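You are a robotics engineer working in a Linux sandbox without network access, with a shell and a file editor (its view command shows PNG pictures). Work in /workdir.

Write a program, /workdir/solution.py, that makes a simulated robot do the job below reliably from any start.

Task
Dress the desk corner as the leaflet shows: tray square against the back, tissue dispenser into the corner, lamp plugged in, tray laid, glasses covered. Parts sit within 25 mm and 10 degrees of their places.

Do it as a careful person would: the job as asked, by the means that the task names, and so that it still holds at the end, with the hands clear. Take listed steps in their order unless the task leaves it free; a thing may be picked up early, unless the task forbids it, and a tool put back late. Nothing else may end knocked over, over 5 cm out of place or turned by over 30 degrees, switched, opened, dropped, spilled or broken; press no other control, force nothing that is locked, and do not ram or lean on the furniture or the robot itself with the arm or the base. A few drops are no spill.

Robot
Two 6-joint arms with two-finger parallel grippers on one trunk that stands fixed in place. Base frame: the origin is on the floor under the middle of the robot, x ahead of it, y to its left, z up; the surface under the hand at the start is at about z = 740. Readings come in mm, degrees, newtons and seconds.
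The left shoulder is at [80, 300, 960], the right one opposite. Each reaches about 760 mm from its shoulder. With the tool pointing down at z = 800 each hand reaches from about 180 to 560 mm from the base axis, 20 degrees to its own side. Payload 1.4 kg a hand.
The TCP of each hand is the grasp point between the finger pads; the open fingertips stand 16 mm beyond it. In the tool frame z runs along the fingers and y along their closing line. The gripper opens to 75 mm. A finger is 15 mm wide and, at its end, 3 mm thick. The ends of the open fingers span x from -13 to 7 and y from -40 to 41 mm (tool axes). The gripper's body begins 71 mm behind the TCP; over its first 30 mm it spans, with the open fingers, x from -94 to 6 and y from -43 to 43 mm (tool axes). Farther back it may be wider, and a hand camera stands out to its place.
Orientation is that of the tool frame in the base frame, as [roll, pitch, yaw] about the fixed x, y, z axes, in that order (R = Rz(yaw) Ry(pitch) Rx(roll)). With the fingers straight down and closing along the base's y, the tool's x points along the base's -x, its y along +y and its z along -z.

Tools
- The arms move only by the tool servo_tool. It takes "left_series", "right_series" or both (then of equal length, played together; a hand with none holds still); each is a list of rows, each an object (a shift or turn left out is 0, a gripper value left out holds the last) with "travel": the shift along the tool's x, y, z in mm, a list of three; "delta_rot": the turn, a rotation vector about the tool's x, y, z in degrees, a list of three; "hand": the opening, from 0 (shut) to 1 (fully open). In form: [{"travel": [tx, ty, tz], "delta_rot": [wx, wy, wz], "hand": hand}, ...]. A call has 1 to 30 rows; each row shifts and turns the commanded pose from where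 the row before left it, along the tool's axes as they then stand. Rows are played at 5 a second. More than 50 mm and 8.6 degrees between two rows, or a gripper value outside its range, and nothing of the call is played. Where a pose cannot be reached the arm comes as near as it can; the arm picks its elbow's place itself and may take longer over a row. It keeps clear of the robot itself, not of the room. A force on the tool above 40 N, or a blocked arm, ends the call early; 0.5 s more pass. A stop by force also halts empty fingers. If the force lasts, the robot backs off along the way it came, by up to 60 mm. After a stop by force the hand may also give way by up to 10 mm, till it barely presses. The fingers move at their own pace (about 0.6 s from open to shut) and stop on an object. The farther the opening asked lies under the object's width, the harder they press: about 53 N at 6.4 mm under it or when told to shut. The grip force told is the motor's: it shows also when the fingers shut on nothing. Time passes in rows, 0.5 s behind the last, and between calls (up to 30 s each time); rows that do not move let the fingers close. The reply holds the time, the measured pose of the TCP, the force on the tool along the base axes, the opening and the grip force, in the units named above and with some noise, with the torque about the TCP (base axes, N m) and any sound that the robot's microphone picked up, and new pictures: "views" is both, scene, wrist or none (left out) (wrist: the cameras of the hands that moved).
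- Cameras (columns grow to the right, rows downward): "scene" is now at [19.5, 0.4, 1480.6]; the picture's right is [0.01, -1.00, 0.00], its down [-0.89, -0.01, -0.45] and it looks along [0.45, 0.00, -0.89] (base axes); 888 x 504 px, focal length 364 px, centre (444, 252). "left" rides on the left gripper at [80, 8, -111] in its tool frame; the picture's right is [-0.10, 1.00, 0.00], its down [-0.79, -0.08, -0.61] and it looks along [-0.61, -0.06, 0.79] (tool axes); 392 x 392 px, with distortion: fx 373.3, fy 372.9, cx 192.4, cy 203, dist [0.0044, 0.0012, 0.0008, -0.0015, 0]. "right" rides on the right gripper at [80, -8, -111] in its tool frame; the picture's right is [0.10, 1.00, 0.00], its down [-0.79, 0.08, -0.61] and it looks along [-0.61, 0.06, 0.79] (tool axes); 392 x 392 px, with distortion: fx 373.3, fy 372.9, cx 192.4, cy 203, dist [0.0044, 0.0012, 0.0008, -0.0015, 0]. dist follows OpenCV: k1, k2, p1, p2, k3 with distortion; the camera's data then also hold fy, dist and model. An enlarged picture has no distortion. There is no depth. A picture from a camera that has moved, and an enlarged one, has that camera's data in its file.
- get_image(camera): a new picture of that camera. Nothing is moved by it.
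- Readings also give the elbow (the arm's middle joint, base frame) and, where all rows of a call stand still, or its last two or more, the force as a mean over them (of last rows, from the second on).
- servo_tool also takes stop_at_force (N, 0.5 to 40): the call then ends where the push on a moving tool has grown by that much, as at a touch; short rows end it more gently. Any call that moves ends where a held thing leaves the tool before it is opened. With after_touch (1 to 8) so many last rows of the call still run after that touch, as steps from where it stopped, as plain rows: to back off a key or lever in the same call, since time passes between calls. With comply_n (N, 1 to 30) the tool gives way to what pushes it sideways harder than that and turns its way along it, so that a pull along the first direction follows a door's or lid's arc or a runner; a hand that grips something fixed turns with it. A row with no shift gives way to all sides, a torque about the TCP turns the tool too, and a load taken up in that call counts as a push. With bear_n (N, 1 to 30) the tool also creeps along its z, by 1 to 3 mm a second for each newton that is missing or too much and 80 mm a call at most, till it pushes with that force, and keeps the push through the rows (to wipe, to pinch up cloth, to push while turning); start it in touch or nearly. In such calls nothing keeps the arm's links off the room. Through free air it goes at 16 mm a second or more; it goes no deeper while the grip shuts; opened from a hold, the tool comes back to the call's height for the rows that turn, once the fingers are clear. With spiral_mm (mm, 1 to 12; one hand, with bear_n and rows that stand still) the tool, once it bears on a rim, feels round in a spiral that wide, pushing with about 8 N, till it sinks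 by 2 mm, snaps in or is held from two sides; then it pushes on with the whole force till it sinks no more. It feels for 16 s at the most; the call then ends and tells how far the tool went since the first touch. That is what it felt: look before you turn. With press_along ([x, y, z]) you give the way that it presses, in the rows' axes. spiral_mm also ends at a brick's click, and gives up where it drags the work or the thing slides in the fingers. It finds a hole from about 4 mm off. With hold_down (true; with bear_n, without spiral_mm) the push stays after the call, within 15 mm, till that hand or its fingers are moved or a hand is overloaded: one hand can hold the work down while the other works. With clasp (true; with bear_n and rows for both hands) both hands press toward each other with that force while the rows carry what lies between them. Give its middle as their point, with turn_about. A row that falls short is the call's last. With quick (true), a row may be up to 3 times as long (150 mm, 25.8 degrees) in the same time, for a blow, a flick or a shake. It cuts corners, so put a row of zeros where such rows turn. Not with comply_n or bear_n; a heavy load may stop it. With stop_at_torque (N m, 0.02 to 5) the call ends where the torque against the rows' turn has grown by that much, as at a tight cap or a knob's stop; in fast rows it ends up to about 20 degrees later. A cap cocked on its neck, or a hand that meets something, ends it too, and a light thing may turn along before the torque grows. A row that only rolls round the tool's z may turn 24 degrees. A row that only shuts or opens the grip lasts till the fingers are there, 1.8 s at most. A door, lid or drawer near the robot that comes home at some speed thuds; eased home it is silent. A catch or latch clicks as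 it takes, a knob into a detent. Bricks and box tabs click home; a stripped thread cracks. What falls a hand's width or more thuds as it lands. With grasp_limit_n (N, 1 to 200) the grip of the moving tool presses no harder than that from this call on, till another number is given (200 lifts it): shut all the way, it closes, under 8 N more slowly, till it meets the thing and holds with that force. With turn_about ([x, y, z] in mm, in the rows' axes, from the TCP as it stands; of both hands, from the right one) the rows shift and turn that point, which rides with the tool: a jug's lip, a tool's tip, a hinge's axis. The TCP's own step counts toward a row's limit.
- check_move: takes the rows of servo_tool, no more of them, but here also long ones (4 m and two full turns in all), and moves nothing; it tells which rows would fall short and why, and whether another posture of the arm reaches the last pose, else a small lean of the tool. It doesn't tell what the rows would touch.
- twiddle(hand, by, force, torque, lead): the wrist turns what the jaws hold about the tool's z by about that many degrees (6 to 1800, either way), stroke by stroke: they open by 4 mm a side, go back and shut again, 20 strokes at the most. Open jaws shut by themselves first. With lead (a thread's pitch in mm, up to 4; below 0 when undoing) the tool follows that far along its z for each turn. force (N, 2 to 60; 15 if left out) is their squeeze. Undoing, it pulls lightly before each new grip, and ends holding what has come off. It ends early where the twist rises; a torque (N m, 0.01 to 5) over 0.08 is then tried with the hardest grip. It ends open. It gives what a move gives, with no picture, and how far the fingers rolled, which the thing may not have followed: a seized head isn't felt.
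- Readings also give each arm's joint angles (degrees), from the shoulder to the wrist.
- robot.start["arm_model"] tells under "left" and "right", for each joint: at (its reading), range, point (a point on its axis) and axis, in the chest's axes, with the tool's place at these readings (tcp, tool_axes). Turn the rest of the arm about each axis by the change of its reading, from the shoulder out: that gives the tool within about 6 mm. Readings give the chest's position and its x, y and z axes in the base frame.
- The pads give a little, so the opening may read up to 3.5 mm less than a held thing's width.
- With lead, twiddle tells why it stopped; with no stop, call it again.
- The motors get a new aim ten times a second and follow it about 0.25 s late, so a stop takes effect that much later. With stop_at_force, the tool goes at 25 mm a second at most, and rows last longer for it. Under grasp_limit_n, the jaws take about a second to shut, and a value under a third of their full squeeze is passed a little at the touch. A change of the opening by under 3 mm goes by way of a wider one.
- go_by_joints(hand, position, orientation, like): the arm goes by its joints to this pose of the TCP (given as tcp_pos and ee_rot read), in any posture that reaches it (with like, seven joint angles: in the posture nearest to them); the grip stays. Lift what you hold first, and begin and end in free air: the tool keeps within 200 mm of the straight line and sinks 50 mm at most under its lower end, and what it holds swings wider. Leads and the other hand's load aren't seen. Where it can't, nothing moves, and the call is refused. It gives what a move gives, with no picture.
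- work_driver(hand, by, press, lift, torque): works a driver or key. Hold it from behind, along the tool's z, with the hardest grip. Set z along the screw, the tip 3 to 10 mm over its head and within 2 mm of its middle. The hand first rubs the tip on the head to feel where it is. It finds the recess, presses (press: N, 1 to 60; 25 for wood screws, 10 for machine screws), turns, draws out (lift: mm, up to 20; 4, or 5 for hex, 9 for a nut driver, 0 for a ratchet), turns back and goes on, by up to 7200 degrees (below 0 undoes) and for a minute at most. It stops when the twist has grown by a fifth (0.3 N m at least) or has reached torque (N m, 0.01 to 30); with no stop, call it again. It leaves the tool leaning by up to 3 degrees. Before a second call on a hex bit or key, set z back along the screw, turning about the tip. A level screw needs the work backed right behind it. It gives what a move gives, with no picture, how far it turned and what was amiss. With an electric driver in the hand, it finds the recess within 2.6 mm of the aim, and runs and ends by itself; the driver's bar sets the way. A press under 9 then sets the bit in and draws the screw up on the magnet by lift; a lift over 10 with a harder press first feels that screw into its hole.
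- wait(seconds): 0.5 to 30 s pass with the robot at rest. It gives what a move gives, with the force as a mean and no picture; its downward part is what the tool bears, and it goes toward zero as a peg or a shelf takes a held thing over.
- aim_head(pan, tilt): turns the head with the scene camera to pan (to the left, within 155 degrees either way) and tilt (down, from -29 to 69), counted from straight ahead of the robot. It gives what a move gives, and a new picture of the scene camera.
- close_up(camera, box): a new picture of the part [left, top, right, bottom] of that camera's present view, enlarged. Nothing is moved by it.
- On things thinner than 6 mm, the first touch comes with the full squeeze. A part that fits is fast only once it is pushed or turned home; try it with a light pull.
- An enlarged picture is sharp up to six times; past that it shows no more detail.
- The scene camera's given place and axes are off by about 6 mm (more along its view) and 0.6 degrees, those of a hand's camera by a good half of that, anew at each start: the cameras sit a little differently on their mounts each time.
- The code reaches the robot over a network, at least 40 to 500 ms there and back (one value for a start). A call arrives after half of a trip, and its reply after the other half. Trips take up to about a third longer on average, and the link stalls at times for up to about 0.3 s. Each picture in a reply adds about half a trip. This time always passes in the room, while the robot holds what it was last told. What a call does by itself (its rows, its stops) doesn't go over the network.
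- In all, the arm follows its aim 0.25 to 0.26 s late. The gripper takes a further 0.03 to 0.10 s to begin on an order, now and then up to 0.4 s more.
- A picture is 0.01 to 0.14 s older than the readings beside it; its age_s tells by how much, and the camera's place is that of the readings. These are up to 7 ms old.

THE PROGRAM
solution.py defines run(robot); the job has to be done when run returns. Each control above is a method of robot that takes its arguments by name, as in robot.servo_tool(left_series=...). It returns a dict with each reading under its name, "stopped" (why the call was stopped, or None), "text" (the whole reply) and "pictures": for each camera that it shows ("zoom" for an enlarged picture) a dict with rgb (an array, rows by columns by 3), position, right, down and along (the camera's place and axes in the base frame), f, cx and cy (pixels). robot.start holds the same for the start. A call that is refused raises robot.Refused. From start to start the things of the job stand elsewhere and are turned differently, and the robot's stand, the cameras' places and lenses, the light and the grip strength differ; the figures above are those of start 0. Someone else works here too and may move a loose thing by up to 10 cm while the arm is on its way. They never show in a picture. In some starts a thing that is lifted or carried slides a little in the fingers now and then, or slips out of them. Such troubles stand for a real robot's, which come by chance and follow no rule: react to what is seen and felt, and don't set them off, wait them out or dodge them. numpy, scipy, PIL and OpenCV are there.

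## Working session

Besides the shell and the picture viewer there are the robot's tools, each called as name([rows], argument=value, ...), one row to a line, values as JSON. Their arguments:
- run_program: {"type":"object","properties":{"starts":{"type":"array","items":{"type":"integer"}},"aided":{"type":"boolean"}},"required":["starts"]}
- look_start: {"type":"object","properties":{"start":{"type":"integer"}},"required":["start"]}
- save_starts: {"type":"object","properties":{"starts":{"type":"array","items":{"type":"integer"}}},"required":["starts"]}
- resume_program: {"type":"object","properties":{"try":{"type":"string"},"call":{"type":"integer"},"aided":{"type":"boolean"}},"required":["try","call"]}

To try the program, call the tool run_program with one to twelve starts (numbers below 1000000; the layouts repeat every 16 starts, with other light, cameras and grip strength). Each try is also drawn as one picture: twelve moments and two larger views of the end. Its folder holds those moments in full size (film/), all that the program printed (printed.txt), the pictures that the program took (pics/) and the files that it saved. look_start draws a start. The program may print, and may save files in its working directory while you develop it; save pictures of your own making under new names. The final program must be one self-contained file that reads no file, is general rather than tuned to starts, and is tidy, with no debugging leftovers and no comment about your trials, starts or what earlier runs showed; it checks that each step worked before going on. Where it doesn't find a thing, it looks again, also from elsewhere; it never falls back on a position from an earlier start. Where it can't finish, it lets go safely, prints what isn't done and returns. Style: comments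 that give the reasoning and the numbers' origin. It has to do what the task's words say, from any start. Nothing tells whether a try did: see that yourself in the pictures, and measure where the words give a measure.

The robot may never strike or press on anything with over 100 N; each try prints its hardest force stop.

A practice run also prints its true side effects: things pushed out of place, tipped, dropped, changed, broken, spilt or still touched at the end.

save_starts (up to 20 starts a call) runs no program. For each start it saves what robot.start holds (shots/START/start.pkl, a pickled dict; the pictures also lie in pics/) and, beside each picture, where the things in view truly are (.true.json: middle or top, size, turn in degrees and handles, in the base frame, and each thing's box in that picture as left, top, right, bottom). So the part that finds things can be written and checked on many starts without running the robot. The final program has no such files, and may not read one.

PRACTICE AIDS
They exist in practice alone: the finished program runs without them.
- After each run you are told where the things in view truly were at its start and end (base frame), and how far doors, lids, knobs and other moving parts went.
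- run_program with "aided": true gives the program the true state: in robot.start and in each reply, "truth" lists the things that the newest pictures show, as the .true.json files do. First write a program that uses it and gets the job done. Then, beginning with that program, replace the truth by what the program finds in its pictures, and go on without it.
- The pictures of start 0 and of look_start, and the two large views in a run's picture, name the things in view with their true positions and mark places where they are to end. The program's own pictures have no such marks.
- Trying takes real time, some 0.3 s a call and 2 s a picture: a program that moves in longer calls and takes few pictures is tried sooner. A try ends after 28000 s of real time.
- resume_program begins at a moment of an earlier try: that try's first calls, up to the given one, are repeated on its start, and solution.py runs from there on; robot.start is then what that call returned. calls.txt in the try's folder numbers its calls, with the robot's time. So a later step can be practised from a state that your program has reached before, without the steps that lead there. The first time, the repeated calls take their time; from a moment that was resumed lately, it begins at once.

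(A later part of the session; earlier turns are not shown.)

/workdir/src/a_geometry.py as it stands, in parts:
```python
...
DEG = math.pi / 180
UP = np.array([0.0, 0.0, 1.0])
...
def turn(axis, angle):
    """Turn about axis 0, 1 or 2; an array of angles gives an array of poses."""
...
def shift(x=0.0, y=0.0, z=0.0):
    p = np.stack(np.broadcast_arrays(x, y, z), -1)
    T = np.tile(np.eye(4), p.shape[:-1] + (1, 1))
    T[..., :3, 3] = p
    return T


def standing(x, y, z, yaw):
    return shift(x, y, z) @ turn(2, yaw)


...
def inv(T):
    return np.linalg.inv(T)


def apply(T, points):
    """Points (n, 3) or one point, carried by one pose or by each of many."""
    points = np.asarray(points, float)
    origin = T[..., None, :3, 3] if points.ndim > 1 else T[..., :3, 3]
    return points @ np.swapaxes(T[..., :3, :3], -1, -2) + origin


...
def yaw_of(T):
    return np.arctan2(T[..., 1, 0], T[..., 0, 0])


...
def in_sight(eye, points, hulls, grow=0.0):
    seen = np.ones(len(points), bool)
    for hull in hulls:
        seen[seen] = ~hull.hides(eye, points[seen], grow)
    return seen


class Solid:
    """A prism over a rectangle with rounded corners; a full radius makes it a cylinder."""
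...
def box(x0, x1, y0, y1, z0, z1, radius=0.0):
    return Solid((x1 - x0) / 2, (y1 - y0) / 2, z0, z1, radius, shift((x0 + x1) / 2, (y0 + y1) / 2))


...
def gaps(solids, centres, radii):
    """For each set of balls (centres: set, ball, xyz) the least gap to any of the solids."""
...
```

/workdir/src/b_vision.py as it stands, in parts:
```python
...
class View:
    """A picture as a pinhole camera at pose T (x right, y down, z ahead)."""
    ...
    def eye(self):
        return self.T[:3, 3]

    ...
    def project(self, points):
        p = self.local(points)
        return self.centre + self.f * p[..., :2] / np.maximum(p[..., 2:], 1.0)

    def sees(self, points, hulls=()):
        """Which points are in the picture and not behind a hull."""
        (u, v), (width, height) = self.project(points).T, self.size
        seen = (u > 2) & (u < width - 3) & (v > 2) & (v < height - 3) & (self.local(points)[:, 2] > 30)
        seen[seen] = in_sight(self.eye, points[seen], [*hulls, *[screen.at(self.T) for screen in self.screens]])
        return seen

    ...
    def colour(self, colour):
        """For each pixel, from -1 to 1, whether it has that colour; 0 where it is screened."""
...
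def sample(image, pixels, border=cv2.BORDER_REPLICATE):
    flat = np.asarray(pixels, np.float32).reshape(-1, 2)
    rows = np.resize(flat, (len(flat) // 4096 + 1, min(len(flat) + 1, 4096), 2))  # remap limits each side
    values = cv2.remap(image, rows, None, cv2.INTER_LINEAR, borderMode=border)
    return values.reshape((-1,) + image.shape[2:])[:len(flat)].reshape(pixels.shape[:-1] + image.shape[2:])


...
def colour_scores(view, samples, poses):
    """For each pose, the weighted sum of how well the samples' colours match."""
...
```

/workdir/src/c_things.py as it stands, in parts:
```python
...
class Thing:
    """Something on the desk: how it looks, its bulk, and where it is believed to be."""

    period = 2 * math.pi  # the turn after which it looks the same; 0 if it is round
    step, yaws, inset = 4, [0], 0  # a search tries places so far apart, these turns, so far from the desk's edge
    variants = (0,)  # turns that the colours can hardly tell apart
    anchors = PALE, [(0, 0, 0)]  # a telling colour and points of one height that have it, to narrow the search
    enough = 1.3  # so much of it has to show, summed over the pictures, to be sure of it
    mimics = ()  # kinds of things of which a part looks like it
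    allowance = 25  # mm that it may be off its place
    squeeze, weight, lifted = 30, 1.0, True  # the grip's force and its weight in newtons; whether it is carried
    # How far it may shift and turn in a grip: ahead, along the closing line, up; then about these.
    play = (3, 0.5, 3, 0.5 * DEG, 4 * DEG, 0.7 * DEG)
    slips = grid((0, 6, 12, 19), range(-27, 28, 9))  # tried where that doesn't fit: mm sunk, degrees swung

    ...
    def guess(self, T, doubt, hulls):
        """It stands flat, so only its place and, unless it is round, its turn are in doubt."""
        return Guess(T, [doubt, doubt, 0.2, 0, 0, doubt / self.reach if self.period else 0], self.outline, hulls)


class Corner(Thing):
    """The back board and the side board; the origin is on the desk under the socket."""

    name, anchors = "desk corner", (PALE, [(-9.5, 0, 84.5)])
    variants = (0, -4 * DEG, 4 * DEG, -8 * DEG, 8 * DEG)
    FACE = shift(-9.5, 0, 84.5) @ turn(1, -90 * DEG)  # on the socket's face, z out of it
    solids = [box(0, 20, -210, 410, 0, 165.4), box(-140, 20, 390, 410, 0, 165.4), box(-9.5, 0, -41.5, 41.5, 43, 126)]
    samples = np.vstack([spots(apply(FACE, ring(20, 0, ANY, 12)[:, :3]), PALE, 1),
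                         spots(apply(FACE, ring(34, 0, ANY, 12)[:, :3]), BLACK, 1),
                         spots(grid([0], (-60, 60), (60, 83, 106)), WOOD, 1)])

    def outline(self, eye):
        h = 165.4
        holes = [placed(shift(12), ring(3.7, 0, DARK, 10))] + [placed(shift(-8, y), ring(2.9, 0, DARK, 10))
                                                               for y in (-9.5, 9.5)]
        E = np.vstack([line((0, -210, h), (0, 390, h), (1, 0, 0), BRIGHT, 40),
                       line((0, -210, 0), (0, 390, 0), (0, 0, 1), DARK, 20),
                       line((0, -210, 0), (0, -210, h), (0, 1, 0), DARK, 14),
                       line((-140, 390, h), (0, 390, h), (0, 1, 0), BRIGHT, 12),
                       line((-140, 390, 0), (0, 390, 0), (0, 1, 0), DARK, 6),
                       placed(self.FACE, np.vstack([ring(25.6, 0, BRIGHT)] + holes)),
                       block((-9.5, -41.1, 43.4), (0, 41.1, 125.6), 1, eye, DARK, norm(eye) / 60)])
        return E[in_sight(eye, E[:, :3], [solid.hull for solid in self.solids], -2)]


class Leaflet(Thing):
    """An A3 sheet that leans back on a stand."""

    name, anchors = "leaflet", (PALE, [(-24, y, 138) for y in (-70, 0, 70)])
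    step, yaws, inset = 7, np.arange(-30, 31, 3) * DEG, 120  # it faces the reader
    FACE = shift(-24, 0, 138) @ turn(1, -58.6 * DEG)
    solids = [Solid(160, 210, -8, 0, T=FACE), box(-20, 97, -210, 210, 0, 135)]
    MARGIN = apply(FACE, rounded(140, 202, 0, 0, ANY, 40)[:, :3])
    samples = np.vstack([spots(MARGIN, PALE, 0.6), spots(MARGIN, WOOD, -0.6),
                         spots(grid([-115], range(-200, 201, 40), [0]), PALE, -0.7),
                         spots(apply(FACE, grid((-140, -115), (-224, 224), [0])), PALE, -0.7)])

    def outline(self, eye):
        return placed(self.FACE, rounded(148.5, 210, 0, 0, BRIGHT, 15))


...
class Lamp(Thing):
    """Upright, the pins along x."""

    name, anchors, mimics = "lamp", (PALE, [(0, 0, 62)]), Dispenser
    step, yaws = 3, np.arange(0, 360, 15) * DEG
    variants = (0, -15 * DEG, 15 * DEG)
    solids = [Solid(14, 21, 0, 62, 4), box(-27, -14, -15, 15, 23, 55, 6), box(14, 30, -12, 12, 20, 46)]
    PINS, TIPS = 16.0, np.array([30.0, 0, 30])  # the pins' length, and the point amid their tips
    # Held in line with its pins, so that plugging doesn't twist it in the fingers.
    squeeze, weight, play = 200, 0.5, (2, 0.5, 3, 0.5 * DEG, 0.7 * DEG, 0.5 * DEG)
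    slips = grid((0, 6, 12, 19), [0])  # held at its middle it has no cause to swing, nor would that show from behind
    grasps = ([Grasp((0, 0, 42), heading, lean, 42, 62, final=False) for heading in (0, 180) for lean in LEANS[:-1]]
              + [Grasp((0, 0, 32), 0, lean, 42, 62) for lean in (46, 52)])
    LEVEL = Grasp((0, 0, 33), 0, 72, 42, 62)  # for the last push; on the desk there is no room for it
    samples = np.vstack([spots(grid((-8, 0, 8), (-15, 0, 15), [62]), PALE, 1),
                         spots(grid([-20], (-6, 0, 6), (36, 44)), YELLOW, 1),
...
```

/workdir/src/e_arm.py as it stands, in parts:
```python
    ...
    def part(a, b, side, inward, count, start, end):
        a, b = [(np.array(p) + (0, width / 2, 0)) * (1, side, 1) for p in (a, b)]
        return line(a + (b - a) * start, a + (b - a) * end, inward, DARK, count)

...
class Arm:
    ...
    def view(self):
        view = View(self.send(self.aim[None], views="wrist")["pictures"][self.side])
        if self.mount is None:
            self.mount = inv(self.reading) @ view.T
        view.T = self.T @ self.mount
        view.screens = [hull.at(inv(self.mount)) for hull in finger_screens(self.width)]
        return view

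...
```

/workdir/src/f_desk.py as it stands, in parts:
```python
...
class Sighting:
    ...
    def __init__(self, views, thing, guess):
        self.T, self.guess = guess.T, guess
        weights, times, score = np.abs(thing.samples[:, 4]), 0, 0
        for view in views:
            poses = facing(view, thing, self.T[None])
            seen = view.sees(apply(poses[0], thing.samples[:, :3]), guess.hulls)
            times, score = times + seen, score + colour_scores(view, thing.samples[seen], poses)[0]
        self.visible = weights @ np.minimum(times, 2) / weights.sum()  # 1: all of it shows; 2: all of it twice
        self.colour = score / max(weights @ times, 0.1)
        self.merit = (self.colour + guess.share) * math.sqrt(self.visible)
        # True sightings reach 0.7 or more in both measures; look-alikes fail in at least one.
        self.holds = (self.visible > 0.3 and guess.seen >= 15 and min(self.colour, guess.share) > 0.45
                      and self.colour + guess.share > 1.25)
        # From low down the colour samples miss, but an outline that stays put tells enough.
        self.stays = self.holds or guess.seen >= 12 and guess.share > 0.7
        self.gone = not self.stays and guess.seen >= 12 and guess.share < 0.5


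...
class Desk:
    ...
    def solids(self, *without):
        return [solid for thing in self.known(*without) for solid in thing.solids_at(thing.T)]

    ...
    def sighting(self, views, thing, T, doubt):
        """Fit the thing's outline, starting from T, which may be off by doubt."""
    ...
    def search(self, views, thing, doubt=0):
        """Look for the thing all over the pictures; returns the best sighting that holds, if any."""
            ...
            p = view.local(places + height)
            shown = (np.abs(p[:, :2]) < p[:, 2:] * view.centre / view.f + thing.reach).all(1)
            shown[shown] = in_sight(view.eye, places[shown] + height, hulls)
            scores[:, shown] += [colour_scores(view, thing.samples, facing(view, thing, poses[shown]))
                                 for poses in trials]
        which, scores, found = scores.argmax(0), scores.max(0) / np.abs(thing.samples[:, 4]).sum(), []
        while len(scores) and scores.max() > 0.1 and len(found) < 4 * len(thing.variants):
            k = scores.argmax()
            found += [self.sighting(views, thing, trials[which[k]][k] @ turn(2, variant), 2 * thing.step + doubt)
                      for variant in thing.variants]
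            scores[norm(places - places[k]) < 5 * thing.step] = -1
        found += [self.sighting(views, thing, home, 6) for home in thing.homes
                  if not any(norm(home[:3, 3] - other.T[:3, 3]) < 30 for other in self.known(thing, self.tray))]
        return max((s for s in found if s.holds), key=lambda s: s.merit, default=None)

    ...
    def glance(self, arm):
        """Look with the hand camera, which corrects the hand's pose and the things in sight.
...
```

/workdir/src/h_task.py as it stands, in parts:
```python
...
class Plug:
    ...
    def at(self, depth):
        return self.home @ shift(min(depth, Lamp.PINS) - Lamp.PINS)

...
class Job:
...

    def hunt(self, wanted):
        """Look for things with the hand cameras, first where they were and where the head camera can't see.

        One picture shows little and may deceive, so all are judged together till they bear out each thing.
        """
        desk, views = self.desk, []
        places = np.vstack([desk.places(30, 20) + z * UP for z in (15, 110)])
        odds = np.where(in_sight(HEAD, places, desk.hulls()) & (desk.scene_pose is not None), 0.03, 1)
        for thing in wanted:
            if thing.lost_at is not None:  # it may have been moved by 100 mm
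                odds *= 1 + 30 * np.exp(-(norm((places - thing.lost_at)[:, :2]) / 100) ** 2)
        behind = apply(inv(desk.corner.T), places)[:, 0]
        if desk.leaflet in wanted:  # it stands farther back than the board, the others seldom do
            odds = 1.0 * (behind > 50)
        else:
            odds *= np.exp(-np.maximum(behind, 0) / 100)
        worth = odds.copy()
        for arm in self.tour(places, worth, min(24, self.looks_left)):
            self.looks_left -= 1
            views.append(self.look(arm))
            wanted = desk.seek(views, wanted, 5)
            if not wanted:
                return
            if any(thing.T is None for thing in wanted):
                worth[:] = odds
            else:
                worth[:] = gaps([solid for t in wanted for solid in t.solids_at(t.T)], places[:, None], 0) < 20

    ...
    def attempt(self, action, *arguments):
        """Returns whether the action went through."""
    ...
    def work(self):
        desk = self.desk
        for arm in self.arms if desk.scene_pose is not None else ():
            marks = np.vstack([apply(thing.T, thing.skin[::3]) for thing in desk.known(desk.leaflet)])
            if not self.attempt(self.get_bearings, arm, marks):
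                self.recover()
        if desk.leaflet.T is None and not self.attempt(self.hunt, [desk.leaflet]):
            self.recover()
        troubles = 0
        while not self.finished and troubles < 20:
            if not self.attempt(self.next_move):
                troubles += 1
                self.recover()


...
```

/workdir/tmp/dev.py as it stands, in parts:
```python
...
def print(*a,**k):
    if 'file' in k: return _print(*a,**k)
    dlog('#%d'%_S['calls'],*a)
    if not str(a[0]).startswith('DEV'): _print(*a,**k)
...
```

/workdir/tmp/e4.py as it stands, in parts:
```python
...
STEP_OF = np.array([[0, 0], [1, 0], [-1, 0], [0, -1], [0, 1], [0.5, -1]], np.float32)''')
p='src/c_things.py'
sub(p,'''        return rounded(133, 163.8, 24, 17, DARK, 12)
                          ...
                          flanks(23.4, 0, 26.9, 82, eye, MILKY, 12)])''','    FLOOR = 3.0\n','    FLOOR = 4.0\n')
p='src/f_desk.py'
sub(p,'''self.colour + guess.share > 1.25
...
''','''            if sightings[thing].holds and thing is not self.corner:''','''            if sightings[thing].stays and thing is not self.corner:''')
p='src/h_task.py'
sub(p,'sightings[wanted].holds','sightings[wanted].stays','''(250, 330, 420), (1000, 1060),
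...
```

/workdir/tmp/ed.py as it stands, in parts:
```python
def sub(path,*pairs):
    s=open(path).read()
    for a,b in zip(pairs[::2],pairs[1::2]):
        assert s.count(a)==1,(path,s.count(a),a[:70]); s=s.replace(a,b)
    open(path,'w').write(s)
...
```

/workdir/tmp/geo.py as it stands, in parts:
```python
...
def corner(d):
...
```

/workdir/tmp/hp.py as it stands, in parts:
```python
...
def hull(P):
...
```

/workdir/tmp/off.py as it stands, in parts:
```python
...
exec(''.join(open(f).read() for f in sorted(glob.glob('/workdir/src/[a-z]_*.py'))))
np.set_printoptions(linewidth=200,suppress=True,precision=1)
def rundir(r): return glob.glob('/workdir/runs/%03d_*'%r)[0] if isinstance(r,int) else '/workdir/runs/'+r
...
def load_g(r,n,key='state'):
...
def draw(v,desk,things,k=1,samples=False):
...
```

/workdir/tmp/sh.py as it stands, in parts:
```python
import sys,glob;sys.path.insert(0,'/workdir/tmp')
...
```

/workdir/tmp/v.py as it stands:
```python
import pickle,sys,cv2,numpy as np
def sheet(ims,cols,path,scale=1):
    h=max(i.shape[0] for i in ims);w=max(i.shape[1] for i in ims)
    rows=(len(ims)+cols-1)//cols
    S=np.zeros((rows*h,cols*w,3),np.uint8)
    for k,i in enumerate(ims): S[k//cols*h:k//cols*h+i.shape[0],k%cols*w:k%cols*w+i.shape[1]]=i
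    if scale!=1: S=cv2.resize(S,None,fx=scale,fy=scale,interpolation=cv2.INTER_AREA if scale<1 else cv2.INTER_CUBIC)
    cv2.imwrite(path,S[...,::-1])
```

View /workdir/tmp/a.png

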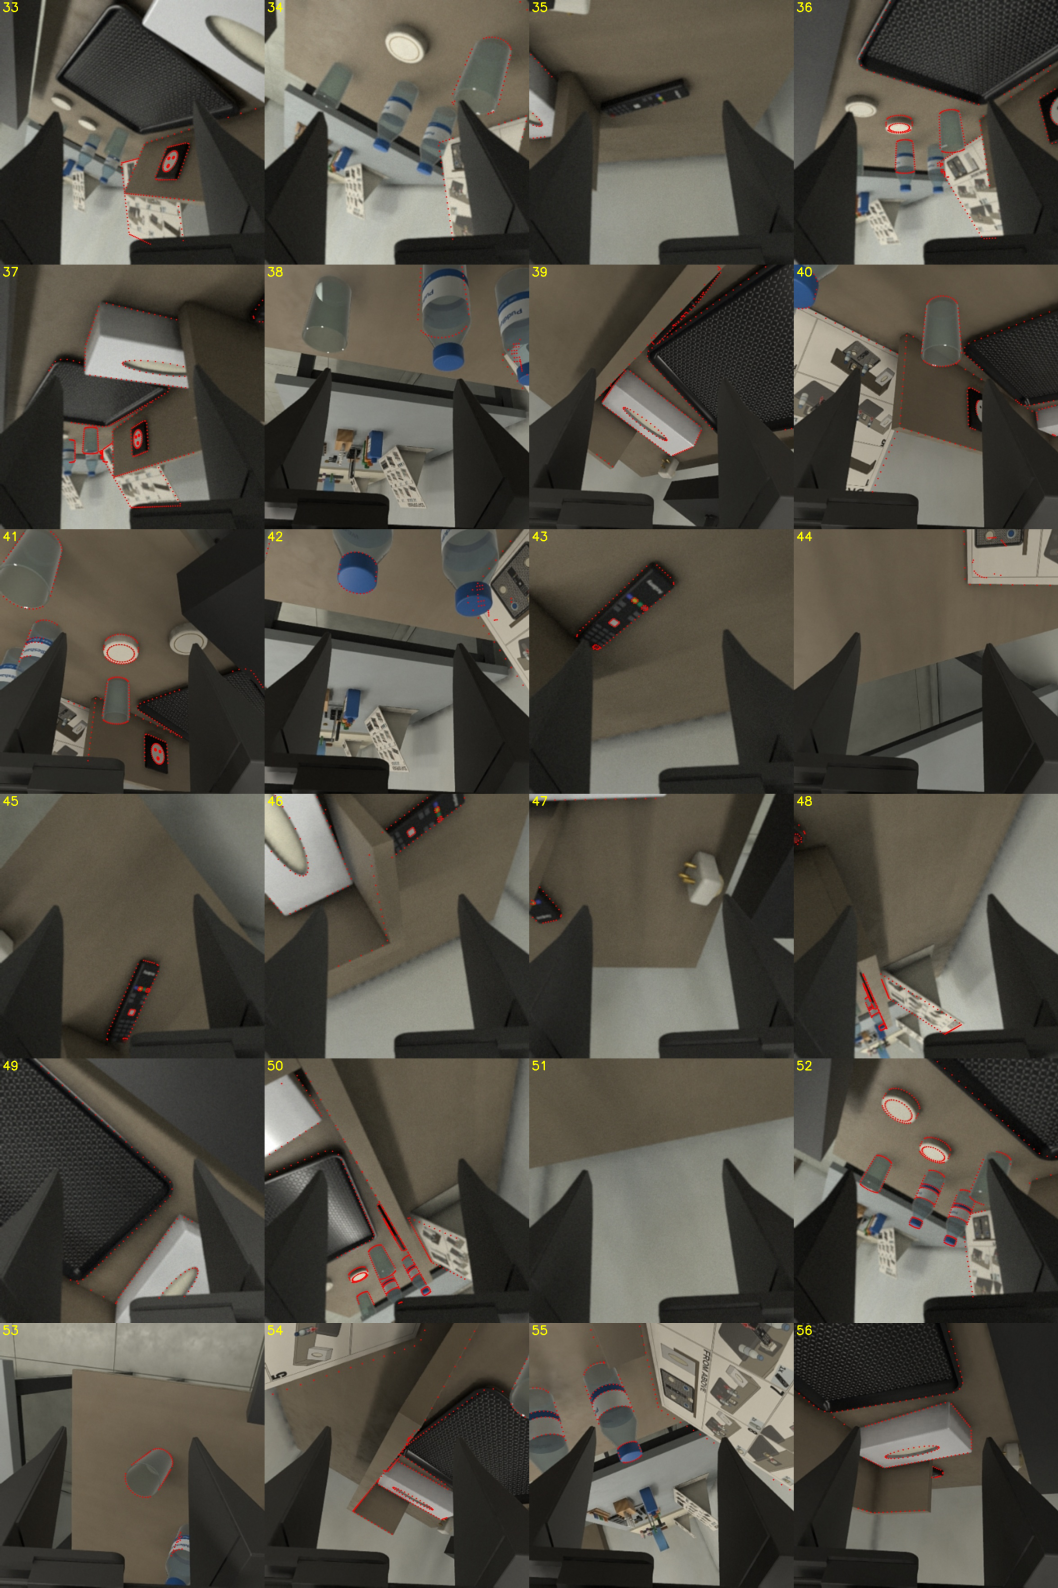

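```bash
cd /workdir/tmp; cat > w.py <<'E'
from off import *
d,a,G=load_g('049_start14',47,'after')
v=View(G['pic']); v.T=a.T@a.mount; 
v,S=d.glance(a)
tr=[x for x in G['truth'] if 'lamp' in x['name']][0]; print(tr)
print('wood',v.wood, 'corner',d.corner.T[:3,3])
L=d.lamp
T=standing(tr['centre'][0]+12,tr['centre'][1]+2,740,(tr['yaw']+90)*DEG)
s=d.sighting([v],L,T,8); print(s.T[:3,3],s.colour,s.guess.share,s.visible,s.holds)
top=apply(s.T,L.samples[:9,:3]); print(sample(v.shade,v.project(top))-v.wood)
print(apply(inv(d.corner.T),s.T[:3,3]))
print(gaps(d.solids(L),s.T[None,None,:3,3]+12*UP,0))
L.T=s.T
im=draw(v,d,[L],2,True); cv2.imwrite('a.png',im[...,::-1])
r=d.search([v],L); print(r and r.T[:3,3])
E
sed -i 's/np.set_printoptions(linewidth=200,suppress=True,precision=1)/np.set_printoptions(linewidth=200,suppress=True,precision=2)/' off.py; python3 w.py
```

```text
{'name': 'plug-in lamp', 'centre': [202.0, 417.0, 771.0], 'size': [42.0, 62.0, 57.0], 'yaw': -106.0, 'tilt': 90, 'foot_top_z': [740.0, 802.0]}
wood [4.67 0.23 0.04] corner [521.66 -62.29 740.  ]
[214.97 420.08 739.99] 0.2237044814704121 0.88 0.9857142857142857 False
[[ 0.46 -0.13 -0.01]
 [ 0.52 -0.13 -0.01]
 [ 0.49 -0.13 -0.01]
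 [ 0.54 -0.14 -0.01]
 [ 0.56 -0.14 -0.01]
 [ 0.55 -0.14 -0.01]
 [ 0.57 -0.14 -0.01]
 [ 0.59 -0.14 -0.01]
 [ 0.57 -0.14 -0.01]]
[-307.43  481.89   -0.01]
[40.]
None
```

View /workdir/tmp/a.png

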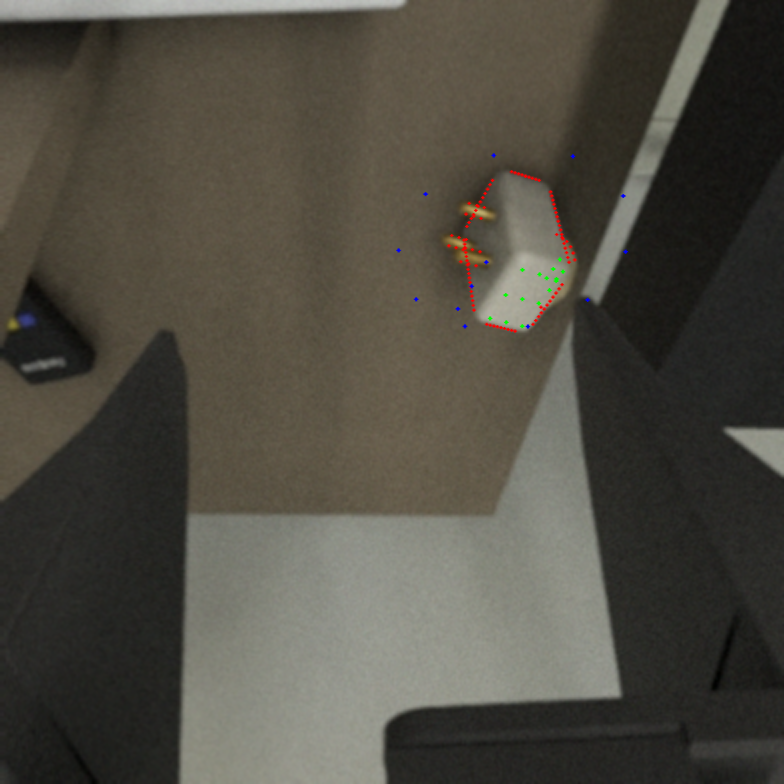

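```bash
cd /workdir; cut -c1-150 runs/049_start0/dev.txt | grep -v "^#[0-9]* g0" | head -30; python3 tmp/sh.py 049_start0 9-16 x0.5; sed -n '/^def in_sight/,/^def /p' src/a_geometry.py
```

```text
#28 DEV corner [503.  -10.6 740. ] -0.2647142677450657 [-6.4 10.1 -0.7]
#38 DEV corner [506.  -12.6 740. ] -0.28129294795841386 [ 3.  -1.8 -0. ]
#40 seek 1 0.3s lea?[ 681. -419.]
#42 seek 2 0.6s lea?[ 679. -398.]
#44 seek 3 1.3s
#48 seek 4 1.4s
#50 seek 5 1.3s
#52 seek 6 2.3s
#54 seek 7 3.4s
#56 seek 8 3.4s lea![ 681. -396.]
#62 seek 1 1.9s tis?(-4,2,0,-1d) lam?(82,-1038,0,33d) tum?(-5,-14,-0) tum?(-10,14,0)
#65 seek 2 2.3s lam?(-9,-3,0,10d) rem?(-3,6,1,-0d) tum?(-5,-14,-0) tum?(-10,14,0)
#68 seek 3 2.6s bot?(-9,-8,0) lam?(-9,-3,0,10d) cov?(-8,1,1) rem?(-3,6,1,-0d) tum?(-9,-5,0) tum?(-8,0,0)
#70 seek 4 4.3s tra!(-4,-17,0,0d) lam?(-9,-3,0,10d) cov!(-7,1,1) rem?(-3,6,1,-0d) tum?(-8,-3,0) tum?(-8,0,0)
#72 seek 5 4.9s tis!(-6,4,0,-1d) lam?(-9,-3,0,10d) rem?(-3,6,1,-0d) tum?(-8,-3,0) tum?(-9,-3,0)
#75 seek 6 3.9s lam?(-9,-3,0,10d) rem!(-4,6,1,0d) tum?(-8,-3,0) tum?(-9,-3,0)
#79 seek 7 3.9s lam?(-9,-3,0,10d) tum?(-7,-0,0) tum?(-8,-3,0)
#81 seek 8 3.2s bot!(-8,-4,1) bot?(-8,-4,1) lam?(-9,-3,0,10d) tum?(-8,-3,0) tum?(-7,-0,0)
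#84 seek 9 2.9s bot?(-8,-4,1) lam?(-5,4,0,-0d) tum?(-8,-3,0) tum?(-7,-0,0)
#86 seek 10 3.5s bot?(-8,-4,1) lam?(-5,4,0,-0d) cov!(-4,1,1) tum?(-7,-2,0) tum?(-7,1,0)
#91 seek 11 3.8s bot?(-8,-4,1) lam!(-5,5,0,0d) tum?(-7,-2,0) tum?(-7,1,0)
#95 seek 12 1.7s bot?(-6,-3,1) tum?(-7,-2,0) tum?(-6,-1,0)
#98 seek 13 2.5s bot!(-4,-1,1) tum!(-6,-2,0) tum!(-6,-1,0)
#98 The desk corner is dressed.
#98 calls 98 cpu 69
def in_sight(eye, points, hulls, grow=0.0):
    seen = np.ones(len(points), bool)
    for hull in hulls:
        seen[seen] = ~hull.hides(eye, points[seen], grow)
    return seen


class Solid:
    """A prism over a rectangle with rounded corners; a full radius makes it a cylinder."""

    def __init__(self, hx, hy, z0, z1, radius=0.0, T=np.eye(4)):
        self.shape, self.T, self.back = (hx, hy, z0, z1, radius), T, inv(T)
        corners = apply(T, grid((-hx, hx), (-hy, hy), (z0, z1)))
        self.low, self.high = corners.min(0), corners.max(0)
        a = np.arange(12) * 30 * DEG if radius > 5 else np.arange(4) * 90 * DEG
        c, s = np.cos(a), np.sin(a)
        sides = np.abs(c) * (hx - radius) + np.abs(s) * (hy - radius) + radius
        self.hull = Hull(np.vstack([np.c_[c, s, 0 * a], UP, -UP]), np.r_[sides, z1, -z0]).at(T)

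    def at(self, T):
        return Solid(*self.shape, T @ self.T)

    def distance(self, points):
        """Distance of points from the surface; negative inside."""
        def beyond(a, b):
            return np.hypot(np.maximum(a, 0), np.maximum(b, 0)) + np.minimum(np.maximum(a, b), 0)

        hx, hy, z0, z1, radius = self.shape
        x, y, z = np.moveaxis(apply(self.back, points), -1, 0)
        aside = beyond(np.abs(x) - hx + radius, np.abs(y) - hy + radius) - radius
        return beyond(aside, np.maximum(z0 - z, z - z1))

    def skin(self):
        """Points round its sides, close enough that no board or rim fits between them."""
        hx, hy, z0, z1, radius = self.shape
        rim = rounded(hx, hy, radius, 0, ANY, 18)[:, :3]
        return apply(self.T, np.vstack([rim + z * UP for z in np.linspace(z0, z1, int((z1 - z0) / 50) + 2)]))


def box(x0, x1, y0, y1, z0, z1, radius=0.0):
```

View /workdir/tmp/a.png

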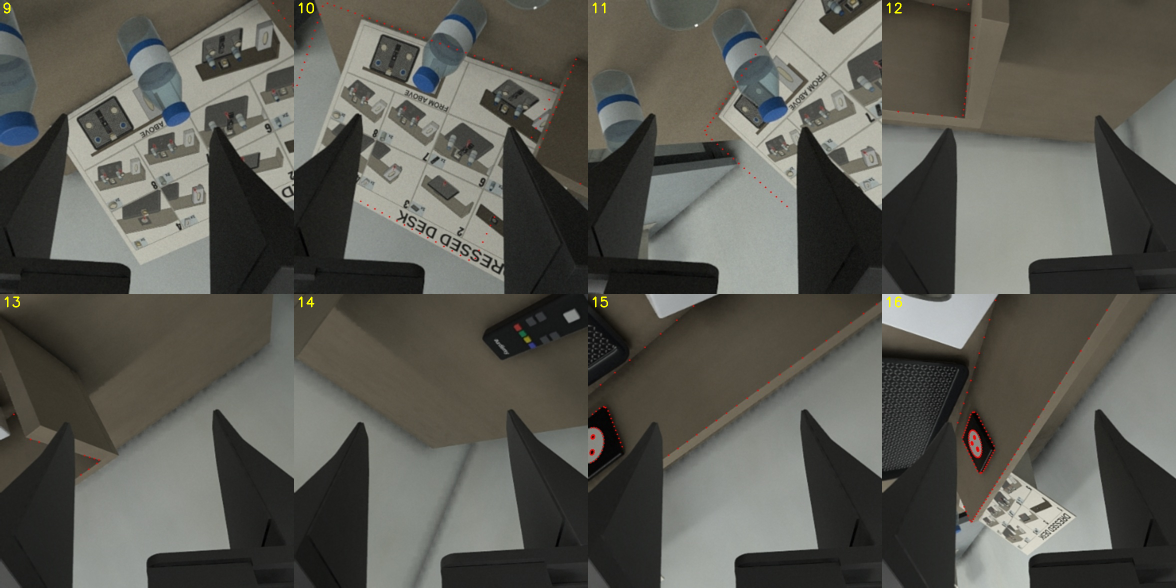

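```bash
cd /workdir/tmp; cat > w.py <<'E'
from off import *
views=[]
for n in (9,10,11):
    d,a,G=load_g('049_start0',n)
    v,S=d.glance(a); v.doubt=np.array([2,2,2,.3*DEG,.3*DEG,.3*DEG]); views.append(v)
print([x for x in G['truth'] if 'eaf' in x['name'] or 'sheet' in x['name']], d.corner.T[:3,3])
L=d.leaflet; L.T=None
ims=[]
for y in (-329,-345,-382):
    T=d.corner.T@shift(175,y,0)
    for vs in (views[:1],views[:2],views):
        s=d.sighting(vs,L,T,14); print(y,len(vs),(inv(d.corner.T)@s.T)[:2,3],yaw_of(s.T)/DEG,'%.2f %.2f %.2f %.2f'%(s.colour,s.guess.share,s.visible,s.merit),s.holds, [round(colour_scores(v,L.samples,T[None])[0],2) for v in vs])
    L.T=s.T
    ims+=[draw(v,d,[L],1,True) for v in views]
sheet(ims,3,'a.png',1)
E
python3 w.py
```

```text
[{'name': 'leaflet', 'centre': [683.0, -339.0, 873.0], 'size': [420.0, 193.0, 265.0], 'yaw': -82.0, 'tilt': 0, 'foot_top_z': [740.0, 1005.0]}] [505.98 -12.58 740.  ]
-329 1 [ 167.01 -328.11] 7.1813702919171805 0.78 0.91 0.43 1.10 True [np.float64(0.94)]
-329 2 [ 166.87 -326.55] 7.541379713820236 0.81 0.93 1.05 1.78 True [np.float64(0.94), np.float64(0.74)]
-329 3 [ 167.66 -325.99] 7.591692212344258 0.80 0.91 1.21 1.88 True [np.float64(0.94), np.float64(0.74), np.float64(0.68)]
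-345 1 [ 170.41 -352.9 ] 7.298656334424194 0.80 0.60 0.44 0.93 True [np.float64(1.01)]
-345 2 [ 170.66 -352.73] 7.580755871203208 0.67 0.61 1.11 1.35 True [np.float64(1.01), np.float64(0.88)]
-345 3 [ 172.93 -364.91] 7.594471986349672 0.70 0.58 1.32 1.47 True [np.float64(1.01), np.float64(0.88), np.float64(0.63)]
-382 1 [ 173.56 -378.  ] 7.333699388791385 0.74 0.60 0.47 0.92 True [np.float64(1.4)]
-382 2 [ 174.88 -384.56] 7.607238702301347 0.69 0.62 1.14 1.39 True [np.float64(1.4), np.float64(1.13)]
-382 3 [ 176.15 -381.57] 7.759331807672051 0.68 0.58 1.39 1.49 True [np.float64(1.4), np.float64(1.13), np.float64(0.66)]
```

View /workdir/tmp/a.png

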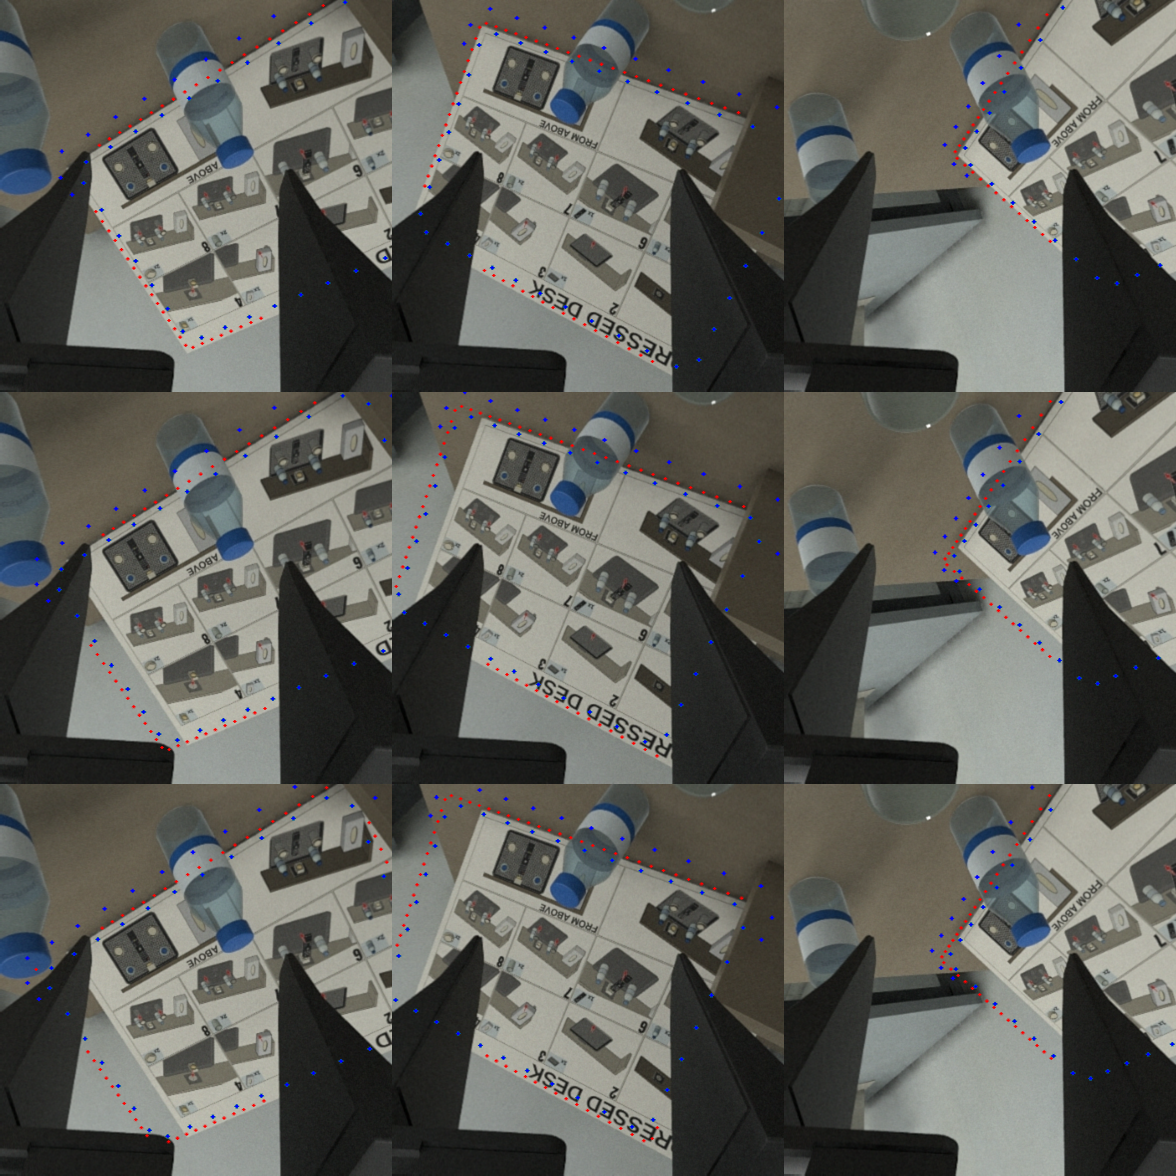

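```bash
cd /workdir; cat > tmp/p.py <<'E'
from ed import *
sub('src/c_things.py',
'''    variants = (0,)  # turns that the colours can hardly tell apart
''','''    variants = [np.eye(4)]  # changes of pose that the colours can hardly tell apart
    opaque = []  # parts that may hide its own colour samples
''',
'''    variants = (0, -4 * DEG, 4 * DEG, -8 * DEG, 8 * DEG)
''','''    variants = turn(2, np.arange(-8, 9, 4) * DEG)
''',
'''    FACE = shift(-24, 0, 138) @ turn(1, -58.6 * DEG)
    solids = [Solid(160, 210, -8, 0, T=FACE), box(-20, 97, -210, 210, 0, 135)]
''','''    variants, enough = shift(0, np.arange(-75, 76, 25)), 0.9  # against the pale wall its sides hardly show
    FACE = shift(-24, 0, 138) @ turn(1, -58.6 * DEG)
    solids = [Solid(160, 210, -8, 0, T=FACE), box(-20, 97, -210, 210, 0, 135), box(-75, -20, -210, 210, 0, 45)]
''',
'''    variants = (0, -15 * DEG, 15 * DEG)
    solids = [Solid(14, 21, 0, 62, 4), box(-27, -14, -15, 15, 23, 55, 6), box(14, 30, -12, 12, 20, 46)]
''','''    variants = turn(2, np.array([0, -15, 15, 180]) * DEG)
    solids = [Solid(14, 21, 0, 62, 4), box(-27, -14, -15, 15, 23, 55, 6), box(14, 30, -12, 12, 20, 46)]
    opaque = solids[:1]
''')
sub('src/f_desk.py',
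'''            seen = view.sees(apply(poses[0], thing.samples[:, :3]), guess.hulls)
''','''            points = apply(poses[0], thing.samples[:, :3])
            seen = view.sees(points, guess.hulls)
            seen &= in_sight(view.eye, points, [part.hull.at(self.T) for part in thing.opaque], -3)
''',
'trials[which[k]][k] @ turn(2, variant)','trials[which[k]][k] @ variant')
sub('src/h_task.py',
'''    def hunt(self, wanted):''','''    def hunt(self, wanted, looks=24):''',
'min(24, self.looks_left)','min(looks, self.looks_left)',
'self.attempt(self.hunt, [desk.leaflet])','self.attempt(self.hunt, [desk.leaflet], 10)')
E
PYTHONPATH=tmp python3 tmp/p.py; cd tmp; cat > w.py <<'E'
from off import *
d,a,G=load_g('049_start14',47,'after')
v,S=d.glance(a); r=d.search([v],d.lamp); print(r and (r.T[:3,3],r.colour,r.guess.share,r.visible,yaw_of(r.T)/DEG))
for run in sorted(glob.glob('/workdir/runs/049_*')):
    run=run.split('/')[-1]; views=[]
    for n in (9,10,11,12):
        d,a,G=load_g(run,n); d.leaflet.T=None
        if n==9: D=d
        v,S=d.glance(a); v.doubt=np.array([2,2,2,.3*DEG,.3*DEG,.3*DEG]); views.append(v)
        tr=[x for x in G['truth'] if 'eaf' in x['name']]
        t=time.process_time(); s=D.search(views,D.leaflet)
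        print(run,n,tr and tr[0]['centre'][:2],s and (s.T[:2,3].round(),round(s.visible,2),round(s.guess.share,2)),'%.1f'%(time.process_time()-t))
E
python3 w.py
```

```text
None
049_start0 9 [683.0, -339.0] (array([ 671., -342.]), np.float64(0.43), np.float32(0.91)) 0.4
049_start0 10 [683.0, -339.0] (array([ 671., -339.]), np.float64(1.05), np.float32(0.93)) 1.0
049_start0 11 [683.0, -339.0] (array([ 672., -339.]), np.float64(1.21), np.float32(0.91)) 1.8
049_start0 12 [683.0, -339.0] (array([ 672., -339.]), np.float64(1.21), np.float32(0.91)) 1.7
049_start10 9 [743.0, -370.0] (array([ 727., -385.]), np.float64(0.67), np.float32(0.97)) 0.4
049_start10 10 [743.0, -370.0] (array([ 731., -382.]), np.float64(1.4), np.float32(0.94)) 1.1
049_start10 11 [743.0, -370.0] (array([ 731., -382.]), np.float64(1.4), np.float32(0.94)) 1.2
049_start10 12 [743.0, -370.0] (array([ 731., -382.]), np.float64(1.4), np.float32(0.94)) 4.8
049_start11 9 [674.0, -430.0] (array([ 668., -437.]), np.float64(0.62), np.float32(1.0)) 0.6
049_start11 10 [674.0, -430.0] (array([ 668., -437.]), np.float64(1.05), np.float32(0.97)) 1.2
049_start11 11 [674.0, -430.0] (array([ 670., -436.]), np.float64(1.44), np.float32(0.92)) 1.7
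049_start11 12 [674.0, -430.0] (array([ 670., -436.]), np.float64(1.44), np.float32(0.92)) 3.6
049_start14 9 [669.0, -390.0] (array([ 674., -390.]), np.float64(0.48), np.float32(0.86)) 0.6
049_start14 10 [669.0, -390.0] (array([ 675., -388.]), np.float64(1.03), np.float32(0.82)) 1.1
049_start14 11 [669.0, -390.0] (array([ 675., -390.]), np.float64(1.09), np.float32(0.87)) 3.7
049_start14 12 [669.0, -390.0] (array([ 674., -389.]), np.float64(1.21), np.float32(0.85)) 4.8
049_start4 9 [691.0, -192.0] (array([ 680., -202.]), np.float64(0.6), np.float32(0.93)) 0.4
049_start4 10 [691.0, -192.0] (array([ 694., -201.]), np.float64(1.01), np.float32(0.64)) 1.3
049_start4 11 [691.0, -192.0] (array([ 681., -201.]), np.float64(1.24), np.float32(0.88)) 2.2
049_start4 12 [691.0, -192.0] (array([ 682., -201.]), np.float64(1.24), np.float32(0.88)) 2.9
049_start5 9 [720.0, -419.0] None 0.5
049_start5 10 [720.0, -419.0] (array([ 702., -430.]), np.float64(1.24), np.float32(0.91)) 1.5
049_start5 11 [720.0, -419.0] (array([ 702., -430.]), np.float64(1.55), np.float32(0.88)) 2.1
049_start5 12 [720.0, -419.0] (array([ 702., -430.]), np.float64(1.55), np.float32(0.88)) 2.9
049_start8 9 [762.0, -339.0] (array([ 750., -338.]), np.float64(0.49), np.float32(0.94)) 0.4
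049_start8 10 [762.0, -339.0] (array([ 748., -323.]), np.float64(1.15), np.float32(0.9)) 1.0
049_start8 11 [762.0, -339.0] (array([ 748., -329.]), np.float64(1.4), np.float32(0.92)) 1.8
049_start8 12 [762.0, -339.0] (array([ 748., -329.]), np.float64(1.4), np.float32(0.92)) 4.2
```

```bash
cd /workdir/tmp; cat > w.py <<'E'
from off import *
d,a,G=load_g('049_start14',47,'after')
v,S=d.glance(a)
L=d.lamp
T=standing(215,420,740,-16*DEG)
s=d.sighting([v],L,T,8); print(s.T[:3,3],s.colour,s.guess.share,s.visible,s.holds, yaw_of(s.T)/DEG)
print('score',colour_scores(v,L.samples,s.T[None])/np.abs(L.samples[:,4]).sum())
for smp in L.samples: print(smp, v.colour(int(smp[3]))[tuple(v.project(apply(s.T,smp[:3])).round().astype(int)[::-1])])
o=Desk.sighting
def sg(self,views,thing,T,doubt):
    s=o(self,views,thing,T,doubt); print(T[:2,3].round(),round(yaw_of(T)/DEG),'->',s.T[:2,3].round(),round(yaw_of(s.T)/DEG),'%.2f %.2f %.2f'%(s.colour,s.guess.share,s.visible),s.holds); return s
Desk.sighting=sg
r=d.search([v],L)
E
python3 w.py
```

```text
[214.98 420.08 739.99] 0.9189911186695098 0.88 0.6285714285714287 True -15.379421080893215
score [0.22]
[ -8.   -15.    62.     1.     0.11] 1.0
[-8.    0.   62.    1.    0.11] 1.0
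[-8.   15.   62.    1.    0.11] 1.0
[  0.   -15.    62.     1.     0.11] 1.0
[ 0.    0.   62.    1.    0.11] 1.0
[ 0.   15.   62.    1.    0.11] 1.0
[  8.   -15.    62.     1.     0.11] 1.0
[ 8.    0.   62.    1.    0.11] 1.0
[ 8.   15.   62.    1.    0.11] 1.0
[-20.    -6.    36.     2.     0.17] -1.0
[-20.    -6.    44.     2.     0.17] -1.0
[-20.     0.    36.     2.     0.17] -1.0
[-20.     0.    44.     2.     0.17] -1.0
[-20.     6.    36.     2.     0.17] -1.0
[-20.     6.    44.     2.     0.17] -1.0
[ 24.   -14.    62.     1.    -0.13] -1.0
[24.    0.   62.    1.   -0.13] -1.0
[24.   14.   62.    1.   -0.13] -1.0
[49.45 16.07 31.    1.   -0.04] -1.0
[30.56 42.07 31.    1.   -0.04] -1.0
[ 0.   52.   31.    1.   -0.04] -1.0
[-30.56  42.07  31.     1.    -0.04] 1.0
[-49.45  16.07  31.     1.    -0.04] -0.0
[-49.45 -16.07  31.     1.    -0.04] -1.0
[-30.56 -42.07  31.     1.    -0.04] 0.25239468
[ -0.   -52.    31.     1.    -0.04] -1.0
[ 30.56 -42.07  31.     1.    -0.04] -1.0
[ 49.45 -16.07  31.     1.    -0.04] -1.0
[174. 541.] 15 -> [177. 539.] 14 0.99 0.07 0.57 False
[174. 541.] 0 -> [169. 542.] 2 0.95 0.06 0.52 False
[174. 541.] 30 -> [176. 545.] 18 0.98 0.06 0.57 False
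[174. 541.] -165 -> [176. 545.] -163 0.08 0.09 0.79 False
[177. 526.] 0 -> [172. 516.] -1 0.86 0.13 0.45 False
[177. 526.] -15 -> [178. 521.] -20 0.85 0.06 0.53 False
[177. 526.] 15 -> [176. 520.] 14 0.91 0.14 0.53 False
[177. 526.] 180 -> [173. 517.] -179 -0.14 0.16 0.65 False
[171. 556.] 15 -> [174. 558.] 13 0.37 0.04 0.93 False
[171. 556.] 0 -> [171. 550.] 2 0.94 0.07 0.57 False
[171. 556.] 30 -> [174. 558.] 15 0.48 0.08 0.87 False
[171. 556.] -165 -> [175. 558.] -168 0.09 0.05 0.79 False
[180. 511.] 0 -> [170. 499.] -17 0.70 0.26 0.33 False
[180. 511.] -15 -> [173. 506.] -26 0.77 0.18 0.41 False
[180. 511.] 15 -> [176. 517.] 17 0.91 0.14 0.49 False
[180. 511.] 180 -> [171. 504.] 165 -0.28 0.27 0.59 False
```

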